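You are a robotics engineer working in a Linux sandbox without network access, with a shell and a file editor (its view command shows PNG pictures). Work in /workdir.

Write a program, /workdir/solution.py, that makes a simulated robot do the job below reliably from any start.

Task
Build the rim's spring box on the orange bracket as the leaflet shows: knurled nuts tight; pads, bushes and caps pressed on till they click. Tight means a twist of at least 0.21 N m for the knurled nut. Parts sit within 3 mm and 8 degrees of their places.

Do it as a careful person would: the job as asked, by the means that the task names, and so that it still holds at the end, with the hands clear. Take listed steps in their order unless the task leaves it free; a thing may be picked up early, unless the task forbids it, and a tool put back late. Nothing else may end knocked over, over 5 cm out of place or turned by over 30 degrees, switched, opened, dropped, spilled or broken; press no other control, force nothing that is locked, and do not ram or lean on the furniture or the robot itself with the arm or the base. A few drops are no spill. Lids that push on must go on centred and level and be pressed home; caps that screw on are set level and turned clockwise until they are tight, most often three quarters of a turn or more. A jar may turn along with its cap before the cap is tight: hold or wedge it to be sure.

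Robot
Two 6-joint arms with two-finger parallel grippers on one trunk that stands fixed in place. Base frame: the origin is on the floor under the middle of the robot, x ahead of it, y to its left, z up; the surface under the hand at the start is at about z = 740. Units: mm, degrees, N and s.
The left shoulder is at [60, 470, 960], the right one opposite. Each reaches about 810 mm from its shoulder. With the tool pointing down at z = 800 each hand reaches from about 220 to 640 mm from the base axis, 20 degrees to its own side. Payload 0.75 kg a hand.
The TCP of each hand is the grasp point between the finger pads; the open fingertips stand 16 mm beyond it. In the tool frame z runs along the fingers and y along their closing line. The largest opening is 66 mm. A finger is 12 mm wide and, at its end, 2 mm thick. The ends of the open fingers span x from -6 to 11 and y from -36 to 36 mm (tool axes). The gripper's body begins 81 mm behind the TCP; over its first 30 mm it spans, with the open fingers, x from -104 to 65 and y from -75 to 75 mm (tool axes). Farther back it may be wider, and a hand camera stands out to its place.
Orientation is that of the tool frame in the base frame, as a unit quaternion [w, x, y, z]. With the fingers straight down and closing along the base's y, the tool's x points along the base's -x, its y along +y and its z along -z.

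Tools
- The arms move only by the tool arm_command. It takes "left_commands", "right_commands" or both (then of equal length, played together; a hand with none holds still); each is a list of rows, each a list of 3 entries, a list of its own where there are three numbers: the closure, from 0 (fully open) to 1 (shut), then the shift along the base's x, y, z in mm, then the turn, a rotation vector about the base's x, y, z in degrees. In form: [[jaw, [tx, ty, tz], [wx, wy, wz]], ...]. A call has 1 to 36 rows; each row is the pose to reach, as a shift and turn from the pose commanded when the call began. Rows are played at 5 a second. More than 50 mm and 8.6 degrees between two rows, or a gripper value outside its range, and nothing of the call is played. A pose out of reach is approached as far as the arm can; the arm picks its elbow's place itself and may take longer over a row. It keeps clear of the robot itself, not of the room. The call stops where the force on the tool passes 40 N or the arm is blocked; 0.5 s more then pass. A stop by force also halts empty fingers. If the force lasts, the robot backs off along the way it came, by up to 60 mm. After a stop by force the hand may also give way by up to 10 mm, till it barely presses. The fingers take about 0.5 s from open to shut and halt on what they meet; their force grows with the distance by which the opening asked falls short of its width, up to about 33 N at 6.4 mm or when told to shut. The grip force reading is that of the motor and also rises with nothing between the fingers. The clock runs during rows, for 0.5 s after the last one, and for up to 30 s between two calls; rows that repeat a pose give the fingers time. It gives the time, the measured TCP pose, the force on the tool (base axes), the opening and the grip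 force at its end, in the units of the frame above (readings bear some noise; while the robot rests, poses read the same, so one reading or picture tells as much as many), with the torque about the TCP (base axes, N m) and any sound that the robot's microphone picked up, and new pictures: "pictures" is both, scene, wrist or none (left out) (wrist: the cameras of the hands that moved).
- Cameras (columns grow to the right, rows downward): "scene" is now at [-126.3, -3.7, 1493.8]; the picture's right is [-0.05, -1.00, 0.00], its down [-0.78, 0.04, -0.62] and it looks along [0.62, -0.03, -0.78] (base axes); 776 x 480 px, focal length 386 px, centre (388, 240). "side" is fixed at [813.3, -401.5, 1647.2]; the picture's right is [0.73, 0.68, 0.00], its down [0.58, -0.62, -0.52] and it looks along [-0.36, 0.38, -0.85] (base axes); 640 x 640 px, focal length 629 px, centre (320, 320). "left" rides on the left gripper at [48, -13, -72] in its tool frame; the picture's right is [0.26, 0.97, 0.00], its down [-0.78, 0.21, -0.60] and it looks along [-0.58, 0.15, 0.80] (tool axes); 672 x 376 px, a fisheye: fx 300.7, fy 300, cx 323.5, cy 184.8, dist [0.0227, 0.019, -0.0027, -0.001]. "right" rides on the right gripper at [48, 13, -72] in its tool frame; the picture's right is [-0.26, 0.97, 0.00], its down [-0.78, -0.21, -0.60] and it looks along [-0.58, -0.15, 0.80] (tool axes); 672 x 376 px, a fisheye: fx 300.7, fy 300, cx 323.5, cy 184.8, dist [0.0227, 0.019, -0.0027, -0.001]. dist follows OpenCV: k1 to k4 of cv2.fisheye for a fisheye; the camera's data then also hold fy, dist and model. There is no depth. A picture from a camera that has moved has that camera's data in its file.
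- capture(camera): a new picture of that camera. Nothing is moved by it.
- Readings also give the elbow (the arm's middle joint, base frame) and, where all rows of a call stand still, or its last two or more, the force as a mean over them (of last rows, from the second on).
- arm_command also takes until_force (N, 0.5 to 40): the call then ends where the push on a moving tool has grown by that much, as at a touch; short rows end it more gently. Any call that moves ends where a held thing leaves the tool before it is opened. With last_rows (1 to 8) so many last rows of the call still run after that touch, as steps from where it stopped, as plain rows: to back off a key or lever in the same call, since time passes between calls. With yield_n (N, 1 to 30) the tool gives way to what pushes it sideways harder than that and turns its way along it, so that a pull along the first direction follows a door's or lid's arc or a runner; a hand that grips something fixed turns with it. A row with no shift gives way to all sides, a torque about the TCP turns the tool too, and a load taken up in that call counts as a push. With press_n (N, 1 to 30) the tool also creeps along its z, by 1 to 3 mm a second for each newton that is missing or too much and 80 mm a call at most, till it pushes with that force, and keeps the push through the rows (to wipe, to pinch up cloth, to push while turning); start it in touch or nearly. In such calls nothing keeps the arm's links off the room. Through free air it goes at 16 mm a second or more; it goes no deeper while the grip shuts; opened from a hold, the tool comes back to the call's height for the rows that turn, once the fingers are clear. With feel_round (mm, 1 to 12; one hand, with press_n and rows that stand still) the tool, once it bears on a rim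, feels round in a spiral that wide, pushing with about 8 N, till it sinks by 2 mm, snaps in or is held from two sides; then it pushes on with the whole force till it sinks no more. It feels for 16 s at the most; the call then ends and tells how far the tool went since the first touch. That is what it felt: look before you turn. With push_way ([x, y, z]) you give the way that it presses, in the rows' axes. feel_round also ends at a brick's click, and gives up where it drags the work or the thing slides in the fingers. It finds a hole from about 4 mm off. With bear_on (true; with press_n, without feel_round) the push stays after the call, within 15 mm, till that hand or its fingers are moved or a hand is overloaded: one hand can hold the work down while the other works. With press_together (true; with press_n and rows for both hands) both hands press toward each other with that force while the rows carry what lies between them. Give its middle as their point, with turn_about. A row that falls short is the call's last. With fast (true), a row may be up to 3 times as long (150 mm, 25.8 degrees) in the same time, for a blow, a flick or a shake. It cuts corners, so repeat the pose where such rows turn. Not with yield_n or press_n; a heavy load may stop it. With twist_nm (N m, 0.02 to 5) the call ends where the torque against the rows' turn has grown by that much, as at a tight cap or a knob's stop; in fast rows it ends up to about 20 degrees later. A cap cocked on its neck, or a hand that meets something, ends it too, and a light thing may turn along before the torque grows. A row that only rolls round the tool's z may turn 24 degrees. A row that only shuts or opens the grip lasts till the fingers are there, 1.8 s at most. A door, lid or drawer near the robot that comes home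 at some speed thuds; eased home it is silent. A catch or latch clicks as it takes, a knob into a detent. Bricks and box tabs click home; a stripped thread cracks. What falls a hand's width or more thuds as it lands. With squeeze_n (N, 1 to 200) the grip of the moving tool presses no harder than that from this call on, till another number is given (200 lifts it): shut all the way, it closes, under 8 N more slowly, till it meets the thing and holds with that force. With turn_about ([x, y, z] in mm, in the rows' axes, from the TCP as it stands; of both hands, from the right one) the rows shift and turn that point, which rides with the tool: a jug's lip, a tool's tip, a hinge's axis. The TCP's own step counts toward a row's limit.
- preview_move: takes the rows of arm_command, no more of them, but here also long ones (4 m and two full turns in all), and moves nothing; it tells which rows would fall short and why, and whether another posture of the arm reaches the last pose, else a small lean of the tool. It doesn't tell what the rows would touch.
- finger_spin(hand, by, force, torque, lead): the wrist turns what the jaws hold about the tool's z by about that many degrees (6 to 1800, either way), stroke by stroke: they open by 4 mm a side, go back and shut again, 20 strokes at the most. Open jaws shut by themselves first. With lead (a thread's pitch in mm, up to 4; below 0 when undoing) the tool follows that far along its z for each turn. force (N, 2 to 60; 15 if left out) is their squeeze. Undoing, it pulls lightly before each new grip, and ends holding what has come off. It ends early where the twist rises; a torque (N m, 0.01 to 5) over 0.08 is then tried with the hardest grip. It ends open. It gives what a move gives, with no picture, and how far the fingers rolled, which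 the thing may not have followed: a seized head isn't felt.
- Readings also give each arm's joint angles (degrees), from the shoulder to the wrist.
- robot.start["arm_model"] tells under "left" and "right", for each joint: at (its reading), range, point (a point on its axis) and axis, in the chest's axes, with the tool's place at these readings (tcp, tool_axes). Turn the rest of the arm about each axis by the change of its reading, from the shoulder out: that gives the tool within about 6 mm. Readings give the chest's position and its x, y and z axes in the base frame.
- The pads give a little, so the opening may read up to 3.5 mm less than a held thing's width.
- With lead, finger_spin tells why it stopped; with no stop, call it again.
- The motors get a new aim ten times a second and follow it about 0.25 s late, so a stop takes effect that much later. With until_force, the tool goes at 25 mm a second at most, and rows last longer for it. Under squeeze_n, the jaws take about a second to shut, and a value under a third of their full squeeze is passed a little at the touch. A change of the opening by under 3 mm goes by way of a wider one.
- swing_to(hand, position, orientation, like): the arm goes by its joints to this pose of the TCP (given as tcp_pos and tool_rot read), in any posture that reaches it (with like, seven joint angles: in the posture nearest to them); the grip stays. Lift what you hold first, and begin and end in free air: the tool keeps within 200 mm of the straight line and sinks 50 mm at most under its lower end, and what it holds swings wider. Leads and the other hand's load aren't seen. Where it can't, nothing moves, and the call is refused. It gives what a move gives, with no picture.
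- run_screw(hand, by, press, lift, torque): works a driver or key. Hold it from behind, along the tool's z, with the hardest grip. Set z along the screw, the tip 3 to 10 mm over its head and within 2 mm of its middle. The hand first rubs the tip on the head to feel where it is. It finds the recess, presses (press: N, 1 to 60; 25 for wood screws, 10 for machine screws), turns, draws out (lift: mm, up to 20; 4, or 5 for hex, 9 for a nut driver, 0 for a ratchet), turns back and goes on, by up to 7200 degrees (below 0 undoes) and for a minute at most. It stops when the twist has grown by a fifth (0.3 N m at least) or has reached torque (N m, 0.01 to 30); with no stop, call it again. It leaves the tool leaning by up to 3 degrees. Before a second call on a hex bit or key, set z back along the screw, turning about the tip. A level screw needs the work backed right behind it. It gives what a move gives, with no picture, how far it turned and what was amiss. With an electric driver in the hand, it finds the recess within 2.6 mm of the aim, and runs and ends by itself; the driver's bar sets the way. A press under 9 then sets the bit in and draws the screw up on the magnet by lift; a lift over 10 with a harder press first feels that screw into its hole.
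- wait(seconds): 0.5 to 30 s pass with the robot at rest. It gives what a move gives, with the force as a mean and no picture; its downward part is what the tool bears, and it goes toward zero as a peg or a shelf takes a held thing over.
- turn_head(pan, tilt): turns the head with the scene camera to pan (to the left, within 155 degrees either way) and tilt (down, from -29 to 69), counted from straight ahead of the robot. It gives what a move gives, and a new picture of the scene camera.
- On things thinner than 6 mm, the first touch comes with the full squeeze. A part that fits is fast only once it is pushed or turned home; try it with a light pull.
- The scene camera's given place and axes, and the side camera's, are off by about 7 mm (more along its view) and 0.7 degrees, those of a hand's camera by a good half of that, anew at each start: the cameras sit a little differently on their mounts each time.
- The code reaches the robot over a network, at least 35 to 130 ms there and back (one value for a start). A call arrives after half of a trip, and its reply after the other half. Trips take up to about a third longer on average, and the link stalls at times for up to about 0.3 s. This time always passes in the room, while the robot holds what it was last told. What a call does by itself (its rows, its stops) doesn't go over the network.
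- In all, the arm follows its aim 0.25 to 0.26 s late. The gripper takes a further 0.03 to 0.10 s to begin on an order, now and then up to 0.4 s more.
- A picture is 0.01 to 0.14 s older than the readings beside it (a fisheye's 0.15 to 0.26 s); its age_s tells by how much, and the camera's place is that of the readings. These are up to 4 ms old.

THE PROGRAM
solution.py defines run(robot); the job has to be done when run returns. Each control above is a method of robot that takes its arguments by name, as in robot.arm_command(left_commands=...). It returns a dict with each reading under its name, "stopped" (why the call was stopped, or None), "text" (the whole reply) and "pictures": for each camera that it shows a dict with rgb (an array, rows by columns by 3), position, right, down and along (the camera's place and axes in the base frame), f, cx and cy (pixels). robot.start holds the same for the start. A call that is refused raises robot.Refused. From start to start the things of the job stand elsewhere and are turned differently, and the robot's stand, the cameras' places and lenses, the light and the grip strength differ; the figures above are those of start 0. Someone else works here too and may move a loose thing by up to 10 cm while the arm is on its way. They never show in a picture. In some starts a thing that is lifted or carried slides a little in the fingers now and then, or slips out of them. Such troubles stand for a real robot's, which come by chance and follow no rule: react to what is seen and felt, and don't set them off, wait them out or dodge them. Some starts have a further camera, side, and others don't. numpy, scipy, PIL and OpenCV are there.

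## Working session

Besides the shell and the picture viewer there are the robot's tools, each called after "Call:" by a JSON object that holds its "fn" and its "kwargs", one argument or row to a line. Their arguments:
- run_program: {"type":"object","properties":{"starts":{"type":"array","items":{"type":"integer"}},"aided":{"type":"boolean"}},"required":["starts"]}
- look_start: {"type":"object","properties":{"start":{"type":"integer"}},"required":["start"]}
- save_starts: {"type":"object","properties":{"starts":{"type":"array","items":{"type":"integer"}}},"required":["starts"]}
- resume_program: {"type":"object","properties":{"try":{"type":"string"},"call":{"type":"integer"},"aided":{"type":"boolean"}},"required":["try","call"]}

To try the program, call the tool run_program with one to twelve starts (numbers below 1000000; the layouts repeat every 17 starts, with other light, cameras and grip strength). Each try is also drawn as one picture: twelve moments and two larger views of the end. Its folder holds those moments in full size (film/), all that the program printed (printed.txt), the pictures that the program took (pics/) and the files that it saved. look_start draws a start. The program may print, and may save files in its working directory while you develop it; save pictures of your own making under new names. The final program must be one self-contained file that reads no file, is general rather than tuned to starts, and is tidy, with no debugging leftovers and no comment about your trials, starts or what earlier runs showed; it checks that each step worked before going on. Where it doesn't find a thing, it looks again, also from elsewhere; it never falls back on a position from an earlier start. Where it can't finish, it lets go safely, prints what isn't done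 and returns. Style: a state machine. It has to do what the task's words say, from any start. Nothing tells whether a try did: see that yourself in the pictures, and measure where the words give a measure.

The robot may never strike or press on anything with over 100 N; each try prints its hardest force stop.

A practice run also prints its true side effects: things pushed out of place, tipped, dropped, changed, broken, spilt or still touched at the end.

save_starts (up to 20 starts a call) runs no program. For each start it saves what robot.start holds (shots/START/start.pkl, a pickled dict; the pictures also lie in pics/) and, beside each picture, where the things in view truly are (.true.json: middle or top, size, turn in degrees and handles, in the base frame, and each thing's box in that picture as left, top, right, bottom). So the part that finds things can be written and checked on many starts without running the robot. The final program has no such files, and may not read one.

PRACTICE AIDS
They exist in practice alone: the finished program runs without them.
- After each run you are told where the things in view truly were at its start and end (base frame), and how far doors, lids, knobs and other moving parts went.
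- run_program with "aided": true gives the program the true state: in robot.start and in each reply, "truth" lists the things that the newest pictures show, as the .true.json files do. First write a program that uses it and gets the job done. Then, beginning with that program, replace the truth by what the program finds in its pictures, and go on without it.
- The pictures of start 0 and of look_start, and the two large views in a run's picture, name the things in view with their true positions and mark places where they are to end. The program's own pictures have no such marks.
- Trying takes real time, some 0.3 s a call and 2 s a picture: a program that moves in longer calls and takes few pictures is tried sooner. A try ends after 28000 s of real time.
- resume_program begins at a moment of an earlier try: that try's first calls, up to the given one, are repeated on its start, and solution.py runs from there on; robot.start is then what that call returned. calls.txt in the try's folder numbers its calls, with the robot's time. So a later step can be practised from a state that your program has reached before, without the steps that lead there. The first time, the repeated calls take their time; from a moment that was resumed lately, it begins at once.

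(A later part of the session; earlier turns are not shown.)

Call:
{"fn": "run_program", "kwargs": {
  "starts": [224,225,226,227,228,229]
}}

```text
start 224: the program ran to its end; ended at 1792 s after 1081 calls; force stops 0; side effects: none; picture: runs/054_start224/film.png
truly, at the start (base frame, mm): rim bracket middle [578.0, 8.0, 794.0], turned -91.0 degrees; rocker plate middle [659.0, 203.0, 754.0], turned -107.0 degrees; hinge pin middle [609.0, -300.0, 770.0], turned 17.0 degrees; spring cup middle [470.0, 271.0, 757.0], turned -63.0 degrees; coil spring middle [427.0, -147.0, 774.0], turned -70.0 degrees; spring keeper middle [460.0, -241.0, 758.0], turned -70.0 degrees; keeper washer middle [377.0, -165.0, 761.0], turned -70.0 degrees; spring cup middle [492.0, 226.0, 757.0], turned -63.0 degrees; coil spring middle [443.0, -194.0, 774.0], turned 0.0 degrees; spring keeper middle [477.0, -289.0, 758.0], turned -70.0 degrees; keeper washer middle [394.0, -212.0, 761.0], turned -70.0 degrees; pin cap middle [573.0, -186.0, 770.0], turned 17.0 degrees; bump pad middle [401.0, 292.0, 760.0], turned -63.0 degrees; mounting bush middle [446.0, 203.0, 759.0], turned -63.0 degrees; knurled nut middle [410.0, -259.0, 758.0], turned -70.0 degrees; thread cap middle [345.0, -230.0, 759.0], turned -70.0 degrees
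truly, at the end (base frame, mm): rim bracket middle [311.0, -20.0, 794.0], turned -96.0 degrees; rocker plate middle [316.0, -19.0, 775.0], turned -97.0 degrees; hinge pin middle [261.0, -13.0, 771.0], turned -7.0 degrees; spring cup middle [329.0, -50.0, 770.0], turned -84.0 degrees; coil spring middle [337.0, 5.0, 790.0], turned -83.0 degrees; spring keeper middle [337.0, 5.0, 814.0], turned -38.0 degrees; keeper washer middle [337.0, 6.0, 822.0], turned -126.0 degrees; spring cup middle [336.0, 5.0, 770.0], turned -8.0 degrees; coil spring middle [329.0, -49.0, 790.0], turned 6.0 degrees; spring keeper middle [329.0, -50.0, 814.0], turned -56.0 degrees; keeper washer middle [330.0, -50.0, 822.0], turned -130.0 degrees; pin cap middle [269.0, 51.0, 771.0], turned -7.0 degrees; bump pad middle [365.0, -56.0, 753.0], turned 136.0 degrees; mounting bush middle [348.0, -98.0, 748.0], turned -84.0 degrees; knurled nut middle [336.0, 6.0, 829.0], turned -116.0 degrees; thread cap middle [336.0, 6.0, 846.0], turned -47.0 degrees
Setback in SECURE: the nut is not on its stud

start 225: the program ran to its end; ended at 1688 s after 1030 calls; force stops 0; side effects: none; picture: runs/054_start225/film.png
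truly, at the start (base frame, mm): rim bracket middle [609.0, 28.0, 794.0], turned -85.0 degrees; rocker plate middle [659.0, 229.0, 754.0], turned -76.0 degrees; hinge pin middle [676.0, -246.0, 770.0], turned -12.0 degrees; spring cup middle [479.0, 324.0, 757.0], turned -69.0 degrees; coil spring middle [521.0, -153.0, 774.0], turned -64.0 degrees; spring keeper middle [565.0, -243.0, 758.0], turned -64.0 degrees; keeper washer middle [473.0, -176.0, 761.0], turned -64.0 degrees; spring cup middle [497.0, 278.0, 757.0], turned -69.0 degrees; coil spring middle [543.0, -198.0, 774.0], turned 6.0 degrees; spring keeper middle [586.0, -288.0, 758.0], turned -64.0 degrees; keeper washer middle [495.0, -221.0, 761.0], turned -64.0 degrees; pin cap middle [700.0, -128.0, 770.0], turned -12.0 degrees; bump pad middle [413.0, 353.0, 760.0], turned -69.0 degrees; mounting bush middle [448.0, 259.0, 759.0], turned -69.0 degrees; knurled nut middle [517.0, -266.0, 758.0], turned -64.0 degrees; thread cap middle [448.0, -244.0, 759.0], turned -64.0 degrees
truly, at the end (base frame, mm): rim bracket middle [311.0, -9.0, 794.0], turned -92.0 degrees; rocker plate middle [316.0, -8.0, 775.0], turned -93.0 degrees; hinge pin middle [261.0, -6.0, 771.0], turned -2.0 degrees; spring cup middle [332.0, -37.0, 770.0], turned -98.0 degrees; coil spring middle [334.0, 18.0, 790.0], turned -77.0 degrees; spring keeper middle [334.0, 19.0, 814.0], turned -25.0 degrees; keeper washer middle [334.0, 18.0, 822.0], turned -118.0 degrees; spring cup middle [334.0, 19.0, 770.0], turned -15.0 degrees; coil spring middle [331.0, -37.0, 790.0], turned 31.0 degrees; spring keeper middle [332.0, -37.0, 814.0], turned -23.0 degrees; keeper washer middle [332.0, -37.0, 822.0], turned -126.0 degrees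; pin cap middle [263.0, 59.0, 771.0], turned 178.0 degrees; bump pad middle [368.0, -41.0, 753.0], turned 129.0 degrees; mounting bush middle [354.0, -85.0, 748.0], turned -92.0 degrees; knurled nut middle [334.0, 18.0, 829.0], turned 73.0 degrees; thread cap middle [334.0, 18.0, 846.0], turned -35.0 degrees

start 226: the program ran to its end; ended at 1772 s after 1035 calls; force stops 0; side effects: none; picture: runs/054_start226/film.png
truly, at the start (base frame, mm): rim bracket middle [567.0, 8.0, 794.0], turned -95.0 degrees; rocker plate middle [653.0, 211.0, 754.0], turned -95.0 degrees; hinge pin middle [699.0, -232.0, 770.0], turned 3.0 degrees; spring cup middle [504.0, 279.0, 757.0], turned -106.0 degrees; coil spring middle [589.0, -201.0, 774.0], turned -111.0 degrees; spring keeper middle [554.0, -295.0, 758.0], turned -111.0 degrees; keeper washer middle [540.0, -182.0, 761.0], turned -111.0 degrees; spring cup middle [491.0, 231.0, 757.0], turned -106.0 degrees; coil spring middle [572.0, -248.0, 774.0], turned -41.0 degrees; spring keeper middle [537.0, -342.0, 758.0], turned -111.0 degrees; keeper washer middle [522.0, -229.0, 761.0], turned -111.0 degrees; pin cap middle [692.0, -112.0, 770.0], turned 3.0 degrees; bump pad middle [468.0, 341.0, 760.0], turned -106.0 degrees; mounting bush middle [441.0, 245.0, 759.0], turned -106.0 degrees; knurled nut middle [505.0, -276.0, 758.0], turned -111.0 degrees; thread cap middle [473.0, -211.0, 759.0], turned -111.0 degrees
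truly, at the end (base frame, mm): rim bracket middle [302.0, -41.0, 794.0], turned -97.0 degrees; rocker plate middle [308.0, -42.0, 775.0], turned -98.0 degrees; hinge pin middle [253.0, -33.0, 771.0], turned -7.0 degrees; spring cup middle [320.0, -72.0, 770.0], turned -135.0 degrees; coil spring middle [327.0, -16.0, 790.0], turned -89.0 degrees; spring keeper middle [327.0, -16.0, 814.0], turned -84.0 degrees; keeper washer middle [328.0, -16.0, 822.0], turned -132.0 degrees; spring cup middle [327.0, -16.0, 770.0], turned -20.0 degrees; coil spring middle [321.0, -72.0, 790.0], turned -19.0 degrees; spring keeper middle [321.0, -72.0, 814.0], turned -88.0 degrees; keeper washer middle [321.0, -72.0, 822.0], turned -130.0 degrees; pin cap middle [262.0, 31.0, 771.0], turned -7.0 degrees; bump pad middle [356.0, -78.0, 753.0], turned 89.0 degrees; mounting bush middle [337.0, -120.0, 748.0], turned -132.0 degrees; knurled nut middle [328.0, -16.0, 829.0], turned -107.0 degrees; thread cap middle [328.0, -16.0, 846.0], turned -82.0 degrees
Setback in FIT: the pin cap has left the fingers
Setback in RECOVER: the left arm was stopped in row 1 (left hand): the held thing left the tool; the commanded pose is now the measured one

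start 227: the program ran to its end; ended at 1613 s after 967 calls; force stops 0; side effects: none; picture: runs/054_start227/film.png
truly, at the start (base frame, mm): rim bracket middle [529.0, 14.0, 794.0], turned -88.0 degrees; rocker plate middle [666.0, 245.0, 754.0], turned -78.0 degrees; hinge pin middle [688.0, -220.0, 770.0], turned -1.0 degrees; spring cup middle [501.0, 324.0, 757.0], turned -99.0 degrees; coil spring middle [580.0, -182.0, 774.0], turned -96.0 degrees; spring keeper middle [571.0, -281.0, 758.0], turned -96.0 degrees; keeper washer middle [527.0, -177.0, 761.0], turned -96.0 degrees; spring cup middle [493.0, 274.0, 757.0], turned -99.0 degrees; coil spring middle [575.0, -232.0, 774.0], turned -26.0 degrees; spring keeper middle [566.0, -331.0, 758.0], turned -96.0 degrees; keeper washer middle [523.0, -226.0, 761.0], turned -96.0 degrees; pin cap middle [689.0, -100.0, 770.0], turned -1.0 degrees; bump pad middle [457.0, 381.0, 760.0], turned -99.0 degrees; mounting bush middle [442.0, 282.0, 759.0], turned -99.0 degrees; knurled nut middle [518.0, -276.0, 758.0], turned -96.0 degrees; thread cap middle [471.0, -221.0, 759.0], turned -96.0 degrees
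truly, at the end (base frame, mm): rim bracket middle [290.0, -31.0, 794.0], turned -97.0 degrees; rocker plate middle [295.0, -32.0, 775.0], turned -98.0 degrees; hinge pin middle [241.0, -22.0, 771.0], turned -7.0 degrees; spring cup middle [308.0, -61.0, 770.0], turned -134.0 degrees; coil spring middle [317.0, -6.0, 790.0], turned -83.0 degrees; spring keeper middle [316.0, -6.0, 814.0], turned -67.0 degrees; keeper washer middle [315.0, -6.0, 822.0], turned -130.0 degrees; spring cup middle [316.0, -6.0, 770.0], turned -22.0 degrees; coil spring middle [308.0, -60.0, 790.0], turned -4.0 degrees; spring keeper middle [308.0, -61.0, 814.0], turned -58.0 degrees; keeper washer middle [308.0, -61.0, 822.0], turned -137.0 degrees; pin cap middle [249.0, 42.0, 771.0], turned 173.0 degrees; bump pad middle [344.0, -68.0, 753.0], turned 95.0 degrees; mounting bush middle [325.0, -110.0, 748.0], turned -120.0 degrees; knurled nut middle [315.0, -6.0, 829.0], turned -166.0 degrees; thread cap middle [315.0, -6.0, 846.0], turned -70.0 degrees
Setback in FETCH: the bush is not where it was

start 228: the program ran to its end; ended at 1759 s after 1069 calls; force stops 0; side effects: none; picture: runs/054_start228/film.png
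truly, at the start (base frame, mm): rim bracket middle [596.0, 30.0, 794.0], turned -98.0 degrees; rocker plate middle [650.0, 254.0, 754.0], turned -93.0 degrees; hinge pin middle [670.0, -273.0, 770.0], turned 1.0 degrees; spring cup middle [509.0, 313.0, 757.0], turned -93.0 degrees; coil spring middle [588.0, -150.0, 774.0], turned -85.0 degrees; spring keeper middle [597.0, -249.0, 758.0], turned -85.0 degrees; keeper washer middle [535.0, -155.0, 761.0], turned -85.0 degrees; spring cup middle [507.0, 263.0, 757.0], turned -93.0 degrees; coil spring middle [592.0, -199.0, 774.0], turned -15.0 degrees; spring keeper middle [602.0, -299.0, 758.0], turned -85.0 degrees; keeper washer middle [540.0, -204.0, 761.0], turned -85.0 degrees; pin cap middle [667.0, -153.0, 770.0], turned 1.0 degrees; bump pad middle [460.0, 365.0, 760.0], turned -93.0 degrees; mounting bush middle [455.0, 266.0, 759.0], turned -93.0 degrees; knurled nut middle [544.0, -254.0, 758.0], turned -85.0 degrees; thread cap middle [488.0, -209.0, 759.0], turned -85.0 degrees
truly, at the end (base frame, mm): rim bracket middle [301.0, -41.0, 794.0], turned -96.0 degrees; rocker plate middle [306.0, -43.0, 775.0], turned -96.0 degrees; hinge pin middle [252.0, -34.0, 771.0], turned -6.0 degrees; spring cup middle [319.0, -71.0, 770.0], turned -124.0 degrees; coil spring middle [325.0, -16.0, 790.0], turned -82.0 degrees; spring keeper middle [326.0, -16.0, 814.0], turned -53.0 degrees; keeper washer middle [326.0, -15.0, 822.0], turned -124.0 degrees; spring cup middle [326.0, -16.0, 770.0], turned -20.0 degrees; coil spring middle [319.0, -71.0, 790.0], turned 6.0 degrees; spring keeper middle [319.0, -71.0, 814.0], turned -57.0 degrees; keeper washer middle [320.0, -71.0, 822.0], turned -129.0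 degrees; pin cap middle [259.0, 30.0, 771.0], turned -6.0 degrees; bump pad middle [355.0, -78.0, 753.0], turned 102.0 degrees; mounting bush middle [338.0, -120.0, 748.0], turned -125.0 degrees; knurled nut middle [326.0, -16.0, 829.0], turned -116.0 degrees; thread cap middle [326.0, -16.0, 846.0], turned -54.0 degrees
Setback in FETCH: the bush is not where it was

start 229: the program ran to its end; ended at 1811 s after 1059 calls; force stops 0; side effects: none; picture: runs/054_start229/film.png
truly, at the start (base frame, mm): rim bracket middle [533.0, 28.0, 794.0], turned -81.0 degrees; rocker plate middle [666.0, 206.0, 754.0], turned -83.0 degrees; hinge pin middle [690.0, -240.0, 770.0], turned 9.0 degrees; spring cup middle [516.0, 289.0, 757.0], turned -107.0 degrees; coil spring middle [578.0, -149.0, 774.0], turned -90.0 degrees; spring keeper middle [577.0, -249.0, 758.0], turned -90.0 degrees; keeper washer middle [525.0, -148.0, 761.0], turned -90.0 degrees; spring cup middle [502.0, 241.0, 757.0], turned -107.0 degrees; coil spring middle [578.0, -199.0, 774.0], turned -20.0 degrees; spring keeper middle [577.0, -299.0, 758.0], turned -90.0 degrees; keeper washer middle [525.0, -198.0, 761.0], turned -90.0 degrees; pin cap middle [671.0, -121.0, 770.0], turned 9.0 degrees; bump pad middle [480.0, 352.0, 760.0], turned -107.0 degrees; mounting bush middle [452.0, 256.0, 759.0], turned -107.0 degrees; knurled nut middle [524.0, -248.0, 758.0], turned -90.0 degrees; thread cap middle [473.0, -198.0, 759.0], turned -90.0 degrees
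truly, at the end (base frame, mm): rim bracket middle [313.0, -12.0, 794.0], turned -92.0 degrees; rocker plate middle [318.0, -13.0, 775.0], turned -93.0 degrees; hinge pin middle [263.0, -8.0, 771.0], turned -2.0 degrees; spring cup middle [334.0, -40.0, 770.0], turned -142.0 degrees; coil spring middle [336.0, 16.0, 790.0], turned -81.0 degrees; spring keeper middle [336.0, 16.0, 814.0], turned -64.0 degrees; keeper washer middle [336.0, 16.0, 822.0], turned -127.0 degrees; spring cup middle [336.0, 15.0, 770.0], turned -14.0 degrees; coil spring middle [334.0, -40.0, 790.0], turned 10.0 degrees; spring keeper middle [334.0, -40.0, 814.0], turned -48.0 degrees; keeper washer middle [334.0, -40.0, 822.0], turned -130.0 degrees; pin cap middle [265.0, 56.0, 771.0], turned -2.0 degrees; bump pad middle [370.0, -44.0, 753.0], turned 94.0 degrees; mounting bush middle [356.0, -88.0, 748.0], turned -128.0 degrees; knurled nut middle [336.0, 15.0, 829.0], turned -108.0 degrees; thread cap middle [336.0, 15.0, 846.0], turned -68.0 degrees
```

```bash
cd /workdir; ls runs/054_start224/film | tail -4; python3 - <<'E'
import cv2,glob,numpy as np
ims=[]
for s in range(224,230):
    fs=sorted(glob.glob(f'runs/054_start{s}/pics/*right*.png'))
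    print(s,len(fs),fs[-1])
    im=cv2.imread(fs[-1])[::-1,::-1].copy()
    cv2.putText(im,str(s),(5,20),0,0.7,(0,255,255),2); ims.append(im)
cv2.imwrite('m.png',np.vstack([np.hstack(ims[i:i+2]) for i in (0,2,4)]))
E
```

```text
08_1374s.png
09_1583s.png
10_1614s.png
11_1792s.png
224 158 runs/054_start224/pics/999_right.png
225 146 runs/054_start225/pics/989_right.png
226 150 runs/054_start226/pics/994_right.png
227 135 runs/054_start227/pics/999_right.png
228 155 runs/054_start228/pics/988_right.png
229 145 runs/054_start229/pics/998_right.png
```

View /workdir/m.png

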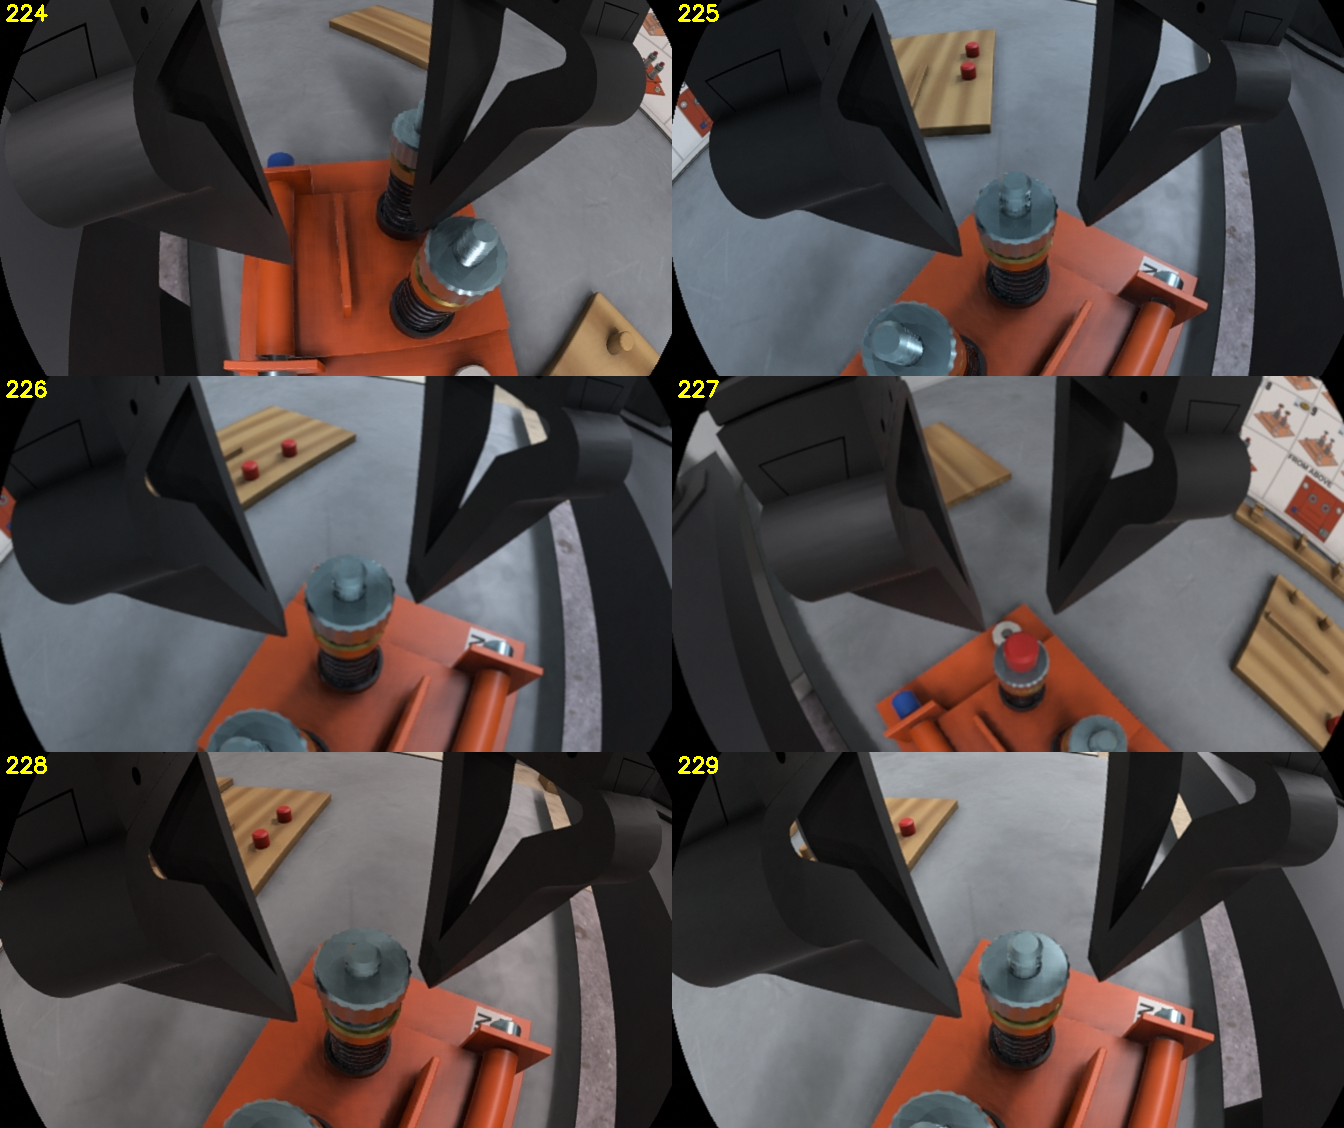

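View /workdir/runs/054_start224/film.png

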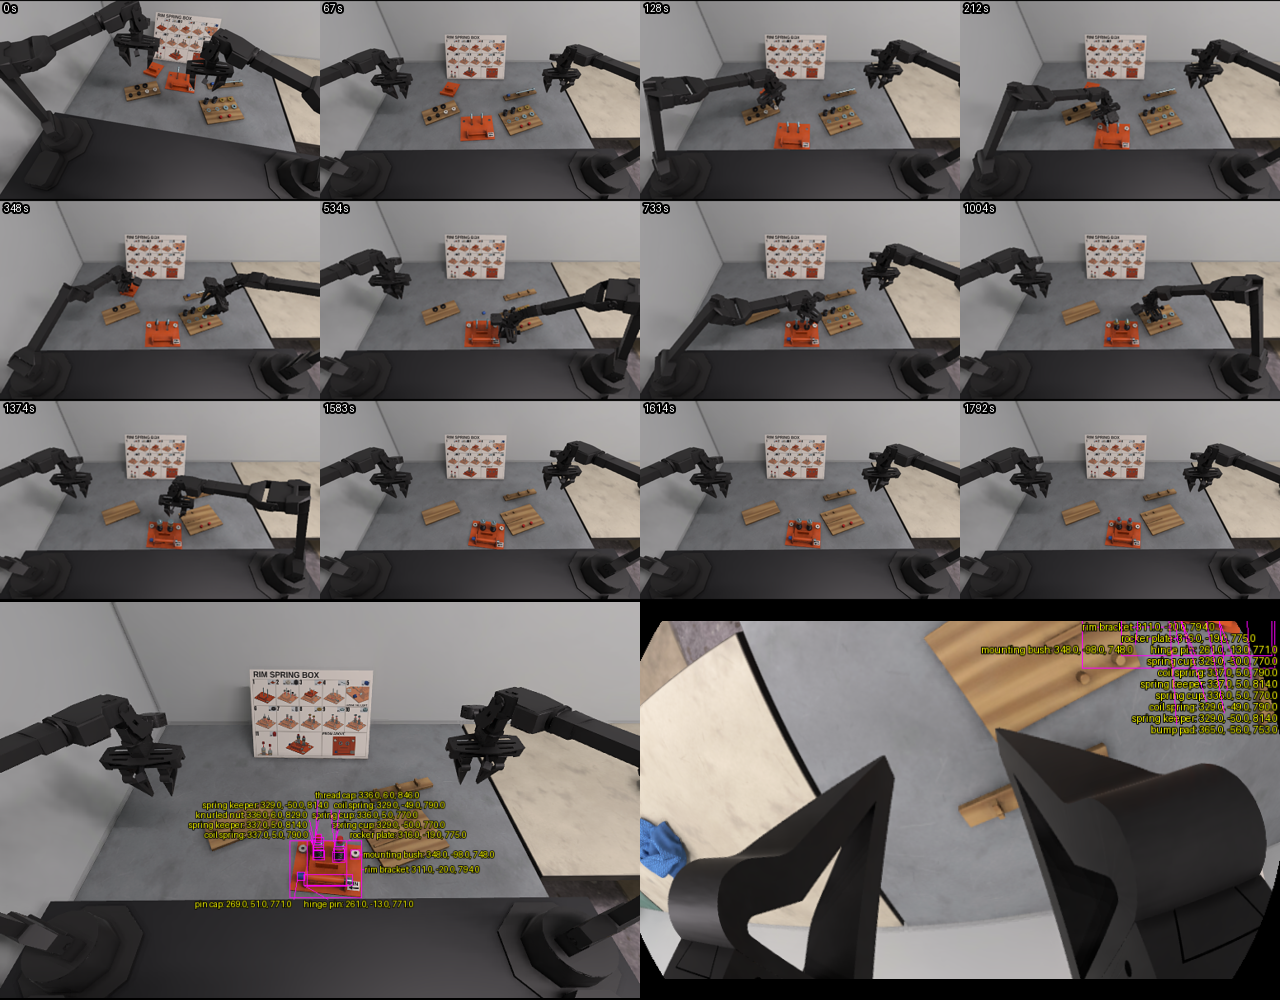

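```bash
cd /workdir && for s in 224 225 226 227 228 229; do ls -l --time-style=+%H:%M:%S runs/054_start$s/film.png runs/054_start$s/solution.py | awk '{printf "%s ", $6}'; ls -ltr --time-style=+%H:%M:%S runs/054_start$s/pics | sed -n '2p;$p' | awk '{printf "%s ", $6}'; echo; done; for s in runs/051*; do ls -l --time-style=+%H:%M:%S $s/film.png | awk '{printf "%s ", $6}'; done; echo; cat > dev/last.py <<'E'
import cv2,glob,sys,numpy as np
ims=[]
for d in sorted(glob.glob(f'/workdir/runs/{sys.argv[1]}_*')):
    fs=sorted(glob.glob(f'{d}/pics/*right*.png'),key=lambda f:int(f.split('/')[-1].split('_')[0]))
    im=cv2.imread(fs[-1])[::-1,::-1][136:,130:540].copy()
    cv2.putText(im,d[-3:],(5,20),0,0.7,(0,255,255),2); ims.append(im)
while len(ims)%3: ims.append(ims[0]*0)
cv2.imwrite('/workdir/m.png',np.vstack([np.hstack(ims[i:i+3]) for i in range(0,len(ims),3)]))
E
python3 dev/last.py 054; tail -3 runs/054_start224/calls.txt | cut -c1-250; cat runs/054_start224/printed.txt; uptime
```

```text
00:00:00 14:26:20 00:00:00 00:00:00 
00:00:00 14:26:40 00:00:00 00:00:00 
00:00:00 14:26:37 00:00:00 00:00:00 
00:00:00 14:26:19 00:00:00 00:00:00 
00:00:00 14:26:20 00:00:00 00:00:00 
00:00:00 14:26:20 00:00:00 00:00:00 
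00:00:00 00:00:00 00:00:00 00:00:00 00:00:00 00:00:00 00:00:00 00:00:00 00:00:00 00:00:00 00:00:00 00:00:00 
1079 1785.6 s arm_command
1080 1787.8 s arm_command
1081 1792.0 s arm_command
Setback in SECURE: the nut is not on its stud
 15:26:37 up  3:55,  0 users,  load average: 0.34, 0.29, 0.19
```

View /workdir/m.png

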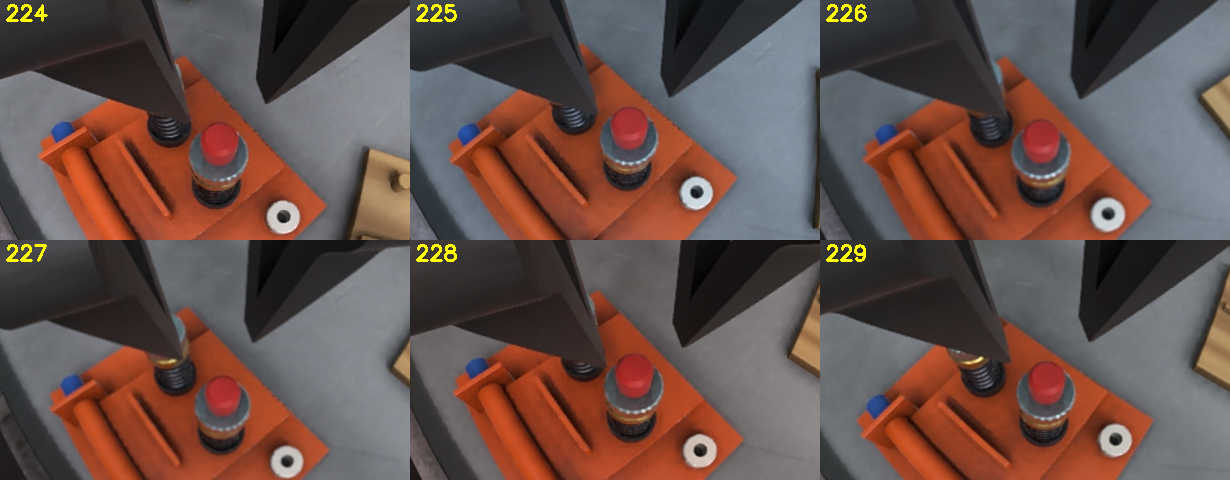

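```bash
cd /workdir && grep -n "turn_head" runs/054_start224/calls.txt | tail -4; ls runs/054_start224/pics | sort -n | tail -50 | tr '\n' ' '; echo; grep -n "turn_head" runs/054_start226/calls.txt | tail -4; cat dev/pv.py | head -20
```

```text
180:180 278.2 s turn_head
201:201 310.0 s turn_head
950:950 1583.1 s turn_head
970:970 1613.9 s turn_head
1025_right.json 1025_right.png 1027_right.json 1027_right.png 1032_scene.json 1032_scene.png 1033_scene.json 1033_scene.png 1035_right.json 1035_right.png 1037_right.json 1037_right.png 1039_right.json 1039_right.png 1043_right.json 1043_right.png 1058_right.json 1058_right.png 1073_right.json 1073_right.png 1076_right.json 1076_right.png 1078_right.json 1078_right.png 1080_right.json 1080_right.png 1086_right.json 1086_right.png 1089_right.json 1089_right.png 1093_right.json 1093_right.png 1099_right.json 1099_right.png 1110_right.json 1110_right.png 1112_right.json 1112_right.png 1114_right.json 1114_right.png 1117_right.json 1117_right.png 1120_right.json 1120_right.png 1123_right.json 1123_right.png 1125_right.json 1125_right.png 1139_right.json 1139_right.png 
186:186 285.2 s turn_head
206:206 314.8 s turn_head
373:373 606.4 s turn_head
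423:423 713.6 s turn_head
"""pv.py run cols scale ids... -> m.png (wrist pictures turned upright)"""
import sys,glob,json
from PIL import Image, ImageDraw
run=sorted(glob.glob(f"/workdir/runs/{sys.argv[1]}*"))[0]; cols=int(sys.argv[2]); sc=float(sys.argv[3]); ims=[]; crop=None
for a in sys.argv[4:]:
    if a.startswith('crop='): crop=[int(v) for v in a[5:].split(',')]; continue
    lo,_,hi=a.partition('-')
    for f in sorted(glob.glob(run+'/pics/*.png'),key=lambda f:int(f.split('/')[-1].split('_')[0])):
        n=int(f.split('/')[-1].split('_')[0])
        if int(lo)<=n<=int(hi or lo):
            im=Image.open(f).convert('RGB')
            if 'scene' not in f and 'side' not in f:
                im=im.rotate(180)
                if crop: im=im.crop(crop)
                im=im.resize((int(im.width*sc),int(im.height*sc)),Image.LANCZOS)
            else:
                w=int((crop[2]-crop[0] if crop else 672)*sc); im=im.resize((w,int(w*480/776)),Image.LANCZOS)
            ImageDraw.Draw(im).text((3,3),f.split('/')[-1][:-4],fill=(255,255,0)); ims.append(im)
w=max(i.width for i in ims);h=max(i.height for i in ims)
W=Image.new('RGB',(w*cols,h*((len(ims)+cols-1)//cols)))
```

```bash
cd /workdir && python3 dev/pv.py 054_start224 5 0.62 crop=130,80,540,376 935-1027; sed -n '900,970p' runs/054_start224/calls.txt | awk '{printf "%s:%s:%s ", $1,$2,substr($4,1,3)}'
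```

```text
16 (1270, 732)
900:1487.0:arm 901:1491.2:arm 902:1494.2:arm 903:1495.6:arm 904:1495.6:cap 905:1498.3:arm 906:1500.3:arm 907:1502.5:arm 908:1504.3:arm 909:1508.5:arm 910:1511.5:arm 911:1512.7:arm 912:1512.8:cap 913:1515.5:arm 914:1517.5:arm 915:1518.7:arm 916:1520.5:arm 917:1524.7:arm 918:1527.7:arm 919:1529.1:arm 920:1529.1:cap 921:1531.8:arm 922:1533.8:arm 923:1535.0:arm 924:1536.8:arm 925:1541.1:arm 926:1542.1:arm 927:1543.1:arm 928:1544.1:arm 929:1545.0:arm 930:1546.0:arm 931:1547.0:arm 932:1548.0:arm 933:1549.0:arm 934:1550.0:arm 935:1551.0:arm 936:1552.6:arm 937:1552.7:cap 938:1555.2:arm 939:1558.4:arm 940:1561.0:arm 941:1562.8:arm 942:1564.0:arm 943:1565.5:arm 944:1567.2:arm 945:1569.4:arm 946:1574.6:arm 947:1577.4:arm 948:1577.4:cap 949:1582.0:arm 950:1583.1:tur 951:1583.2:cap 952:1588.2:arm 953:1588.2:cap 954:1591.2:arm 955:1591.3:cap 956:1594.2:arm 957:1595.3:arm 958:1596.8:arm 959:1596.8:cap 960:1598.9:arm 961:1599.0:cap 962:1600.8:arm 963:1600.9:cap 964:1602.6:arm 965:1602.7:cap 966:1605.0:arm 967:1606.4:arm 968:1608.4:arm 969:1612.8:arm 970:1613.9:tur 
```

View /workdir/m.png

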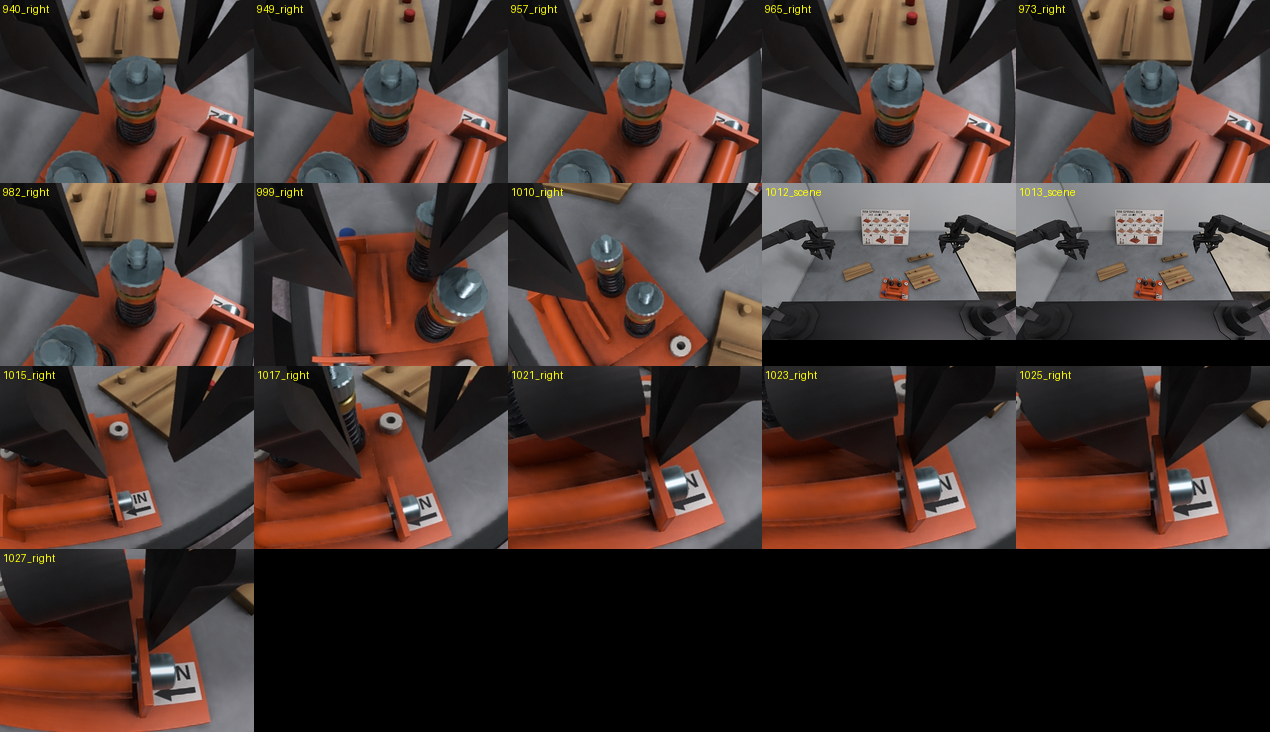

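```bash
cd /workdir && python3 dev/pv.py 054_start224 4 0.75 crop=130,80,540,376 982 999 1035-1078; sed -n '971,1015p' runs/054_start224/calls.txt | awk '{printf "%s:%s:%s ", $1,$2,substr($4,1,3)}'; echo; grep -h TORQUE runs/05[23]*/log.txt runs/04[345]*/log.txt | cut -c1-140 | tail -50
```

```text
10 (1228, 666)
971:1614.0:cap 972:1618.8:arm 973:1618.8:cap 974:1623.7:arm 975:1623.8:cap 976:1626.2:arm 977:1626.3:cap 978:1628.6:arm 979:1631.0:arm 980:1632.8:arm 981:1632.9:cap 982:1634.5:arm 983:1635.7:arm 984:1637.1:arm 985:1638.3:arm 986:1640.5:arm 987:1644.7:arm 988:1646.9:arm 989:1649.3:arm 990:1650.3:arm 991:1651.3:arm 992:1653.7:arm 993:1654.7:arm 994:1656.9:arm 995:1660.5:arm 996:1660.6:cap 997:1663.2:arm 998:1665.6:arm 999:1666.8:arm 1000:1668.6:arm 1001:1670.0:arm 1002:1671.4:arm 1003:1672.5:arm 1004:1673.5:arm 1005:1674.5:arm 1006:1675.5:arm 1007:1676.5:arm 1008:1677.5:arm 1009:1678.7:arm 1010:1680.9:arm 1011:1681.0:cap 1012:1686.0:arm 1013:1688.4:arm 1014:1688.5:cap 1015:1692.1:arm 
[1459.8 #769] TORQUE 0.11 -18.8
[1460.8 #770] TORQUE 0.16 -16.2
[1461.7 #771] TORQUE 0.2 -14.0
[1462.7 #772] TORQUE 0.24 -12.7
[1463.7 #773] TORQUE 0.21 -11.7
[1464.7 #774] TORQUE 0.26 -10.6
[1465.7 #775] TORQUE 0.29 -9.4
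[1466.7 #776] TORQUE 0.26 -8.0
[1467.7 #777] TORQUE 0.27 -7.1
[1468.7 #778] TORQUE 0.29 -5.8
[1469.7 #779] TORQUE 0.29 -4.9
[1470.7 #780] TORQUE 0.29 -3.6
[1471.7 #781] TORQUE 0.32 -2.4
[1472.6 #782] TORQUE 0.33 -1.5
```

View /workdir/m.png

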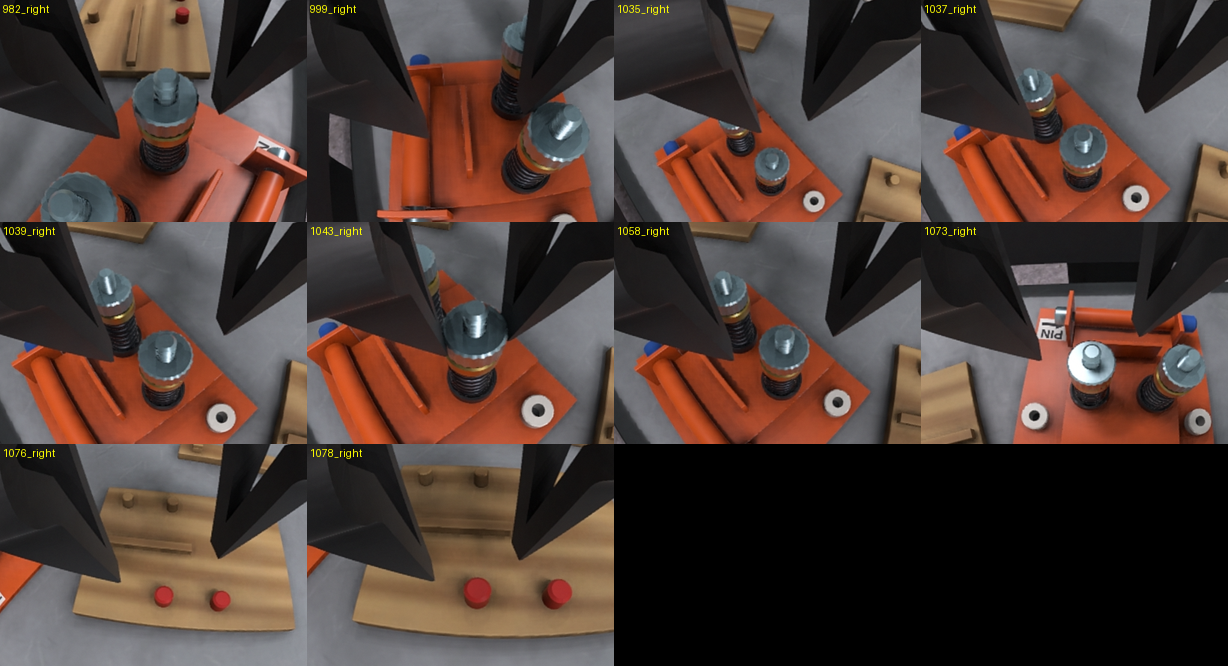

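```bash
cd /workdir && grep -h TORQUE runs/05[23]*/log.txt | cut -c1-140 | tail -14; cmp solution.py solution_054.py && echo same
```

```text
same
```

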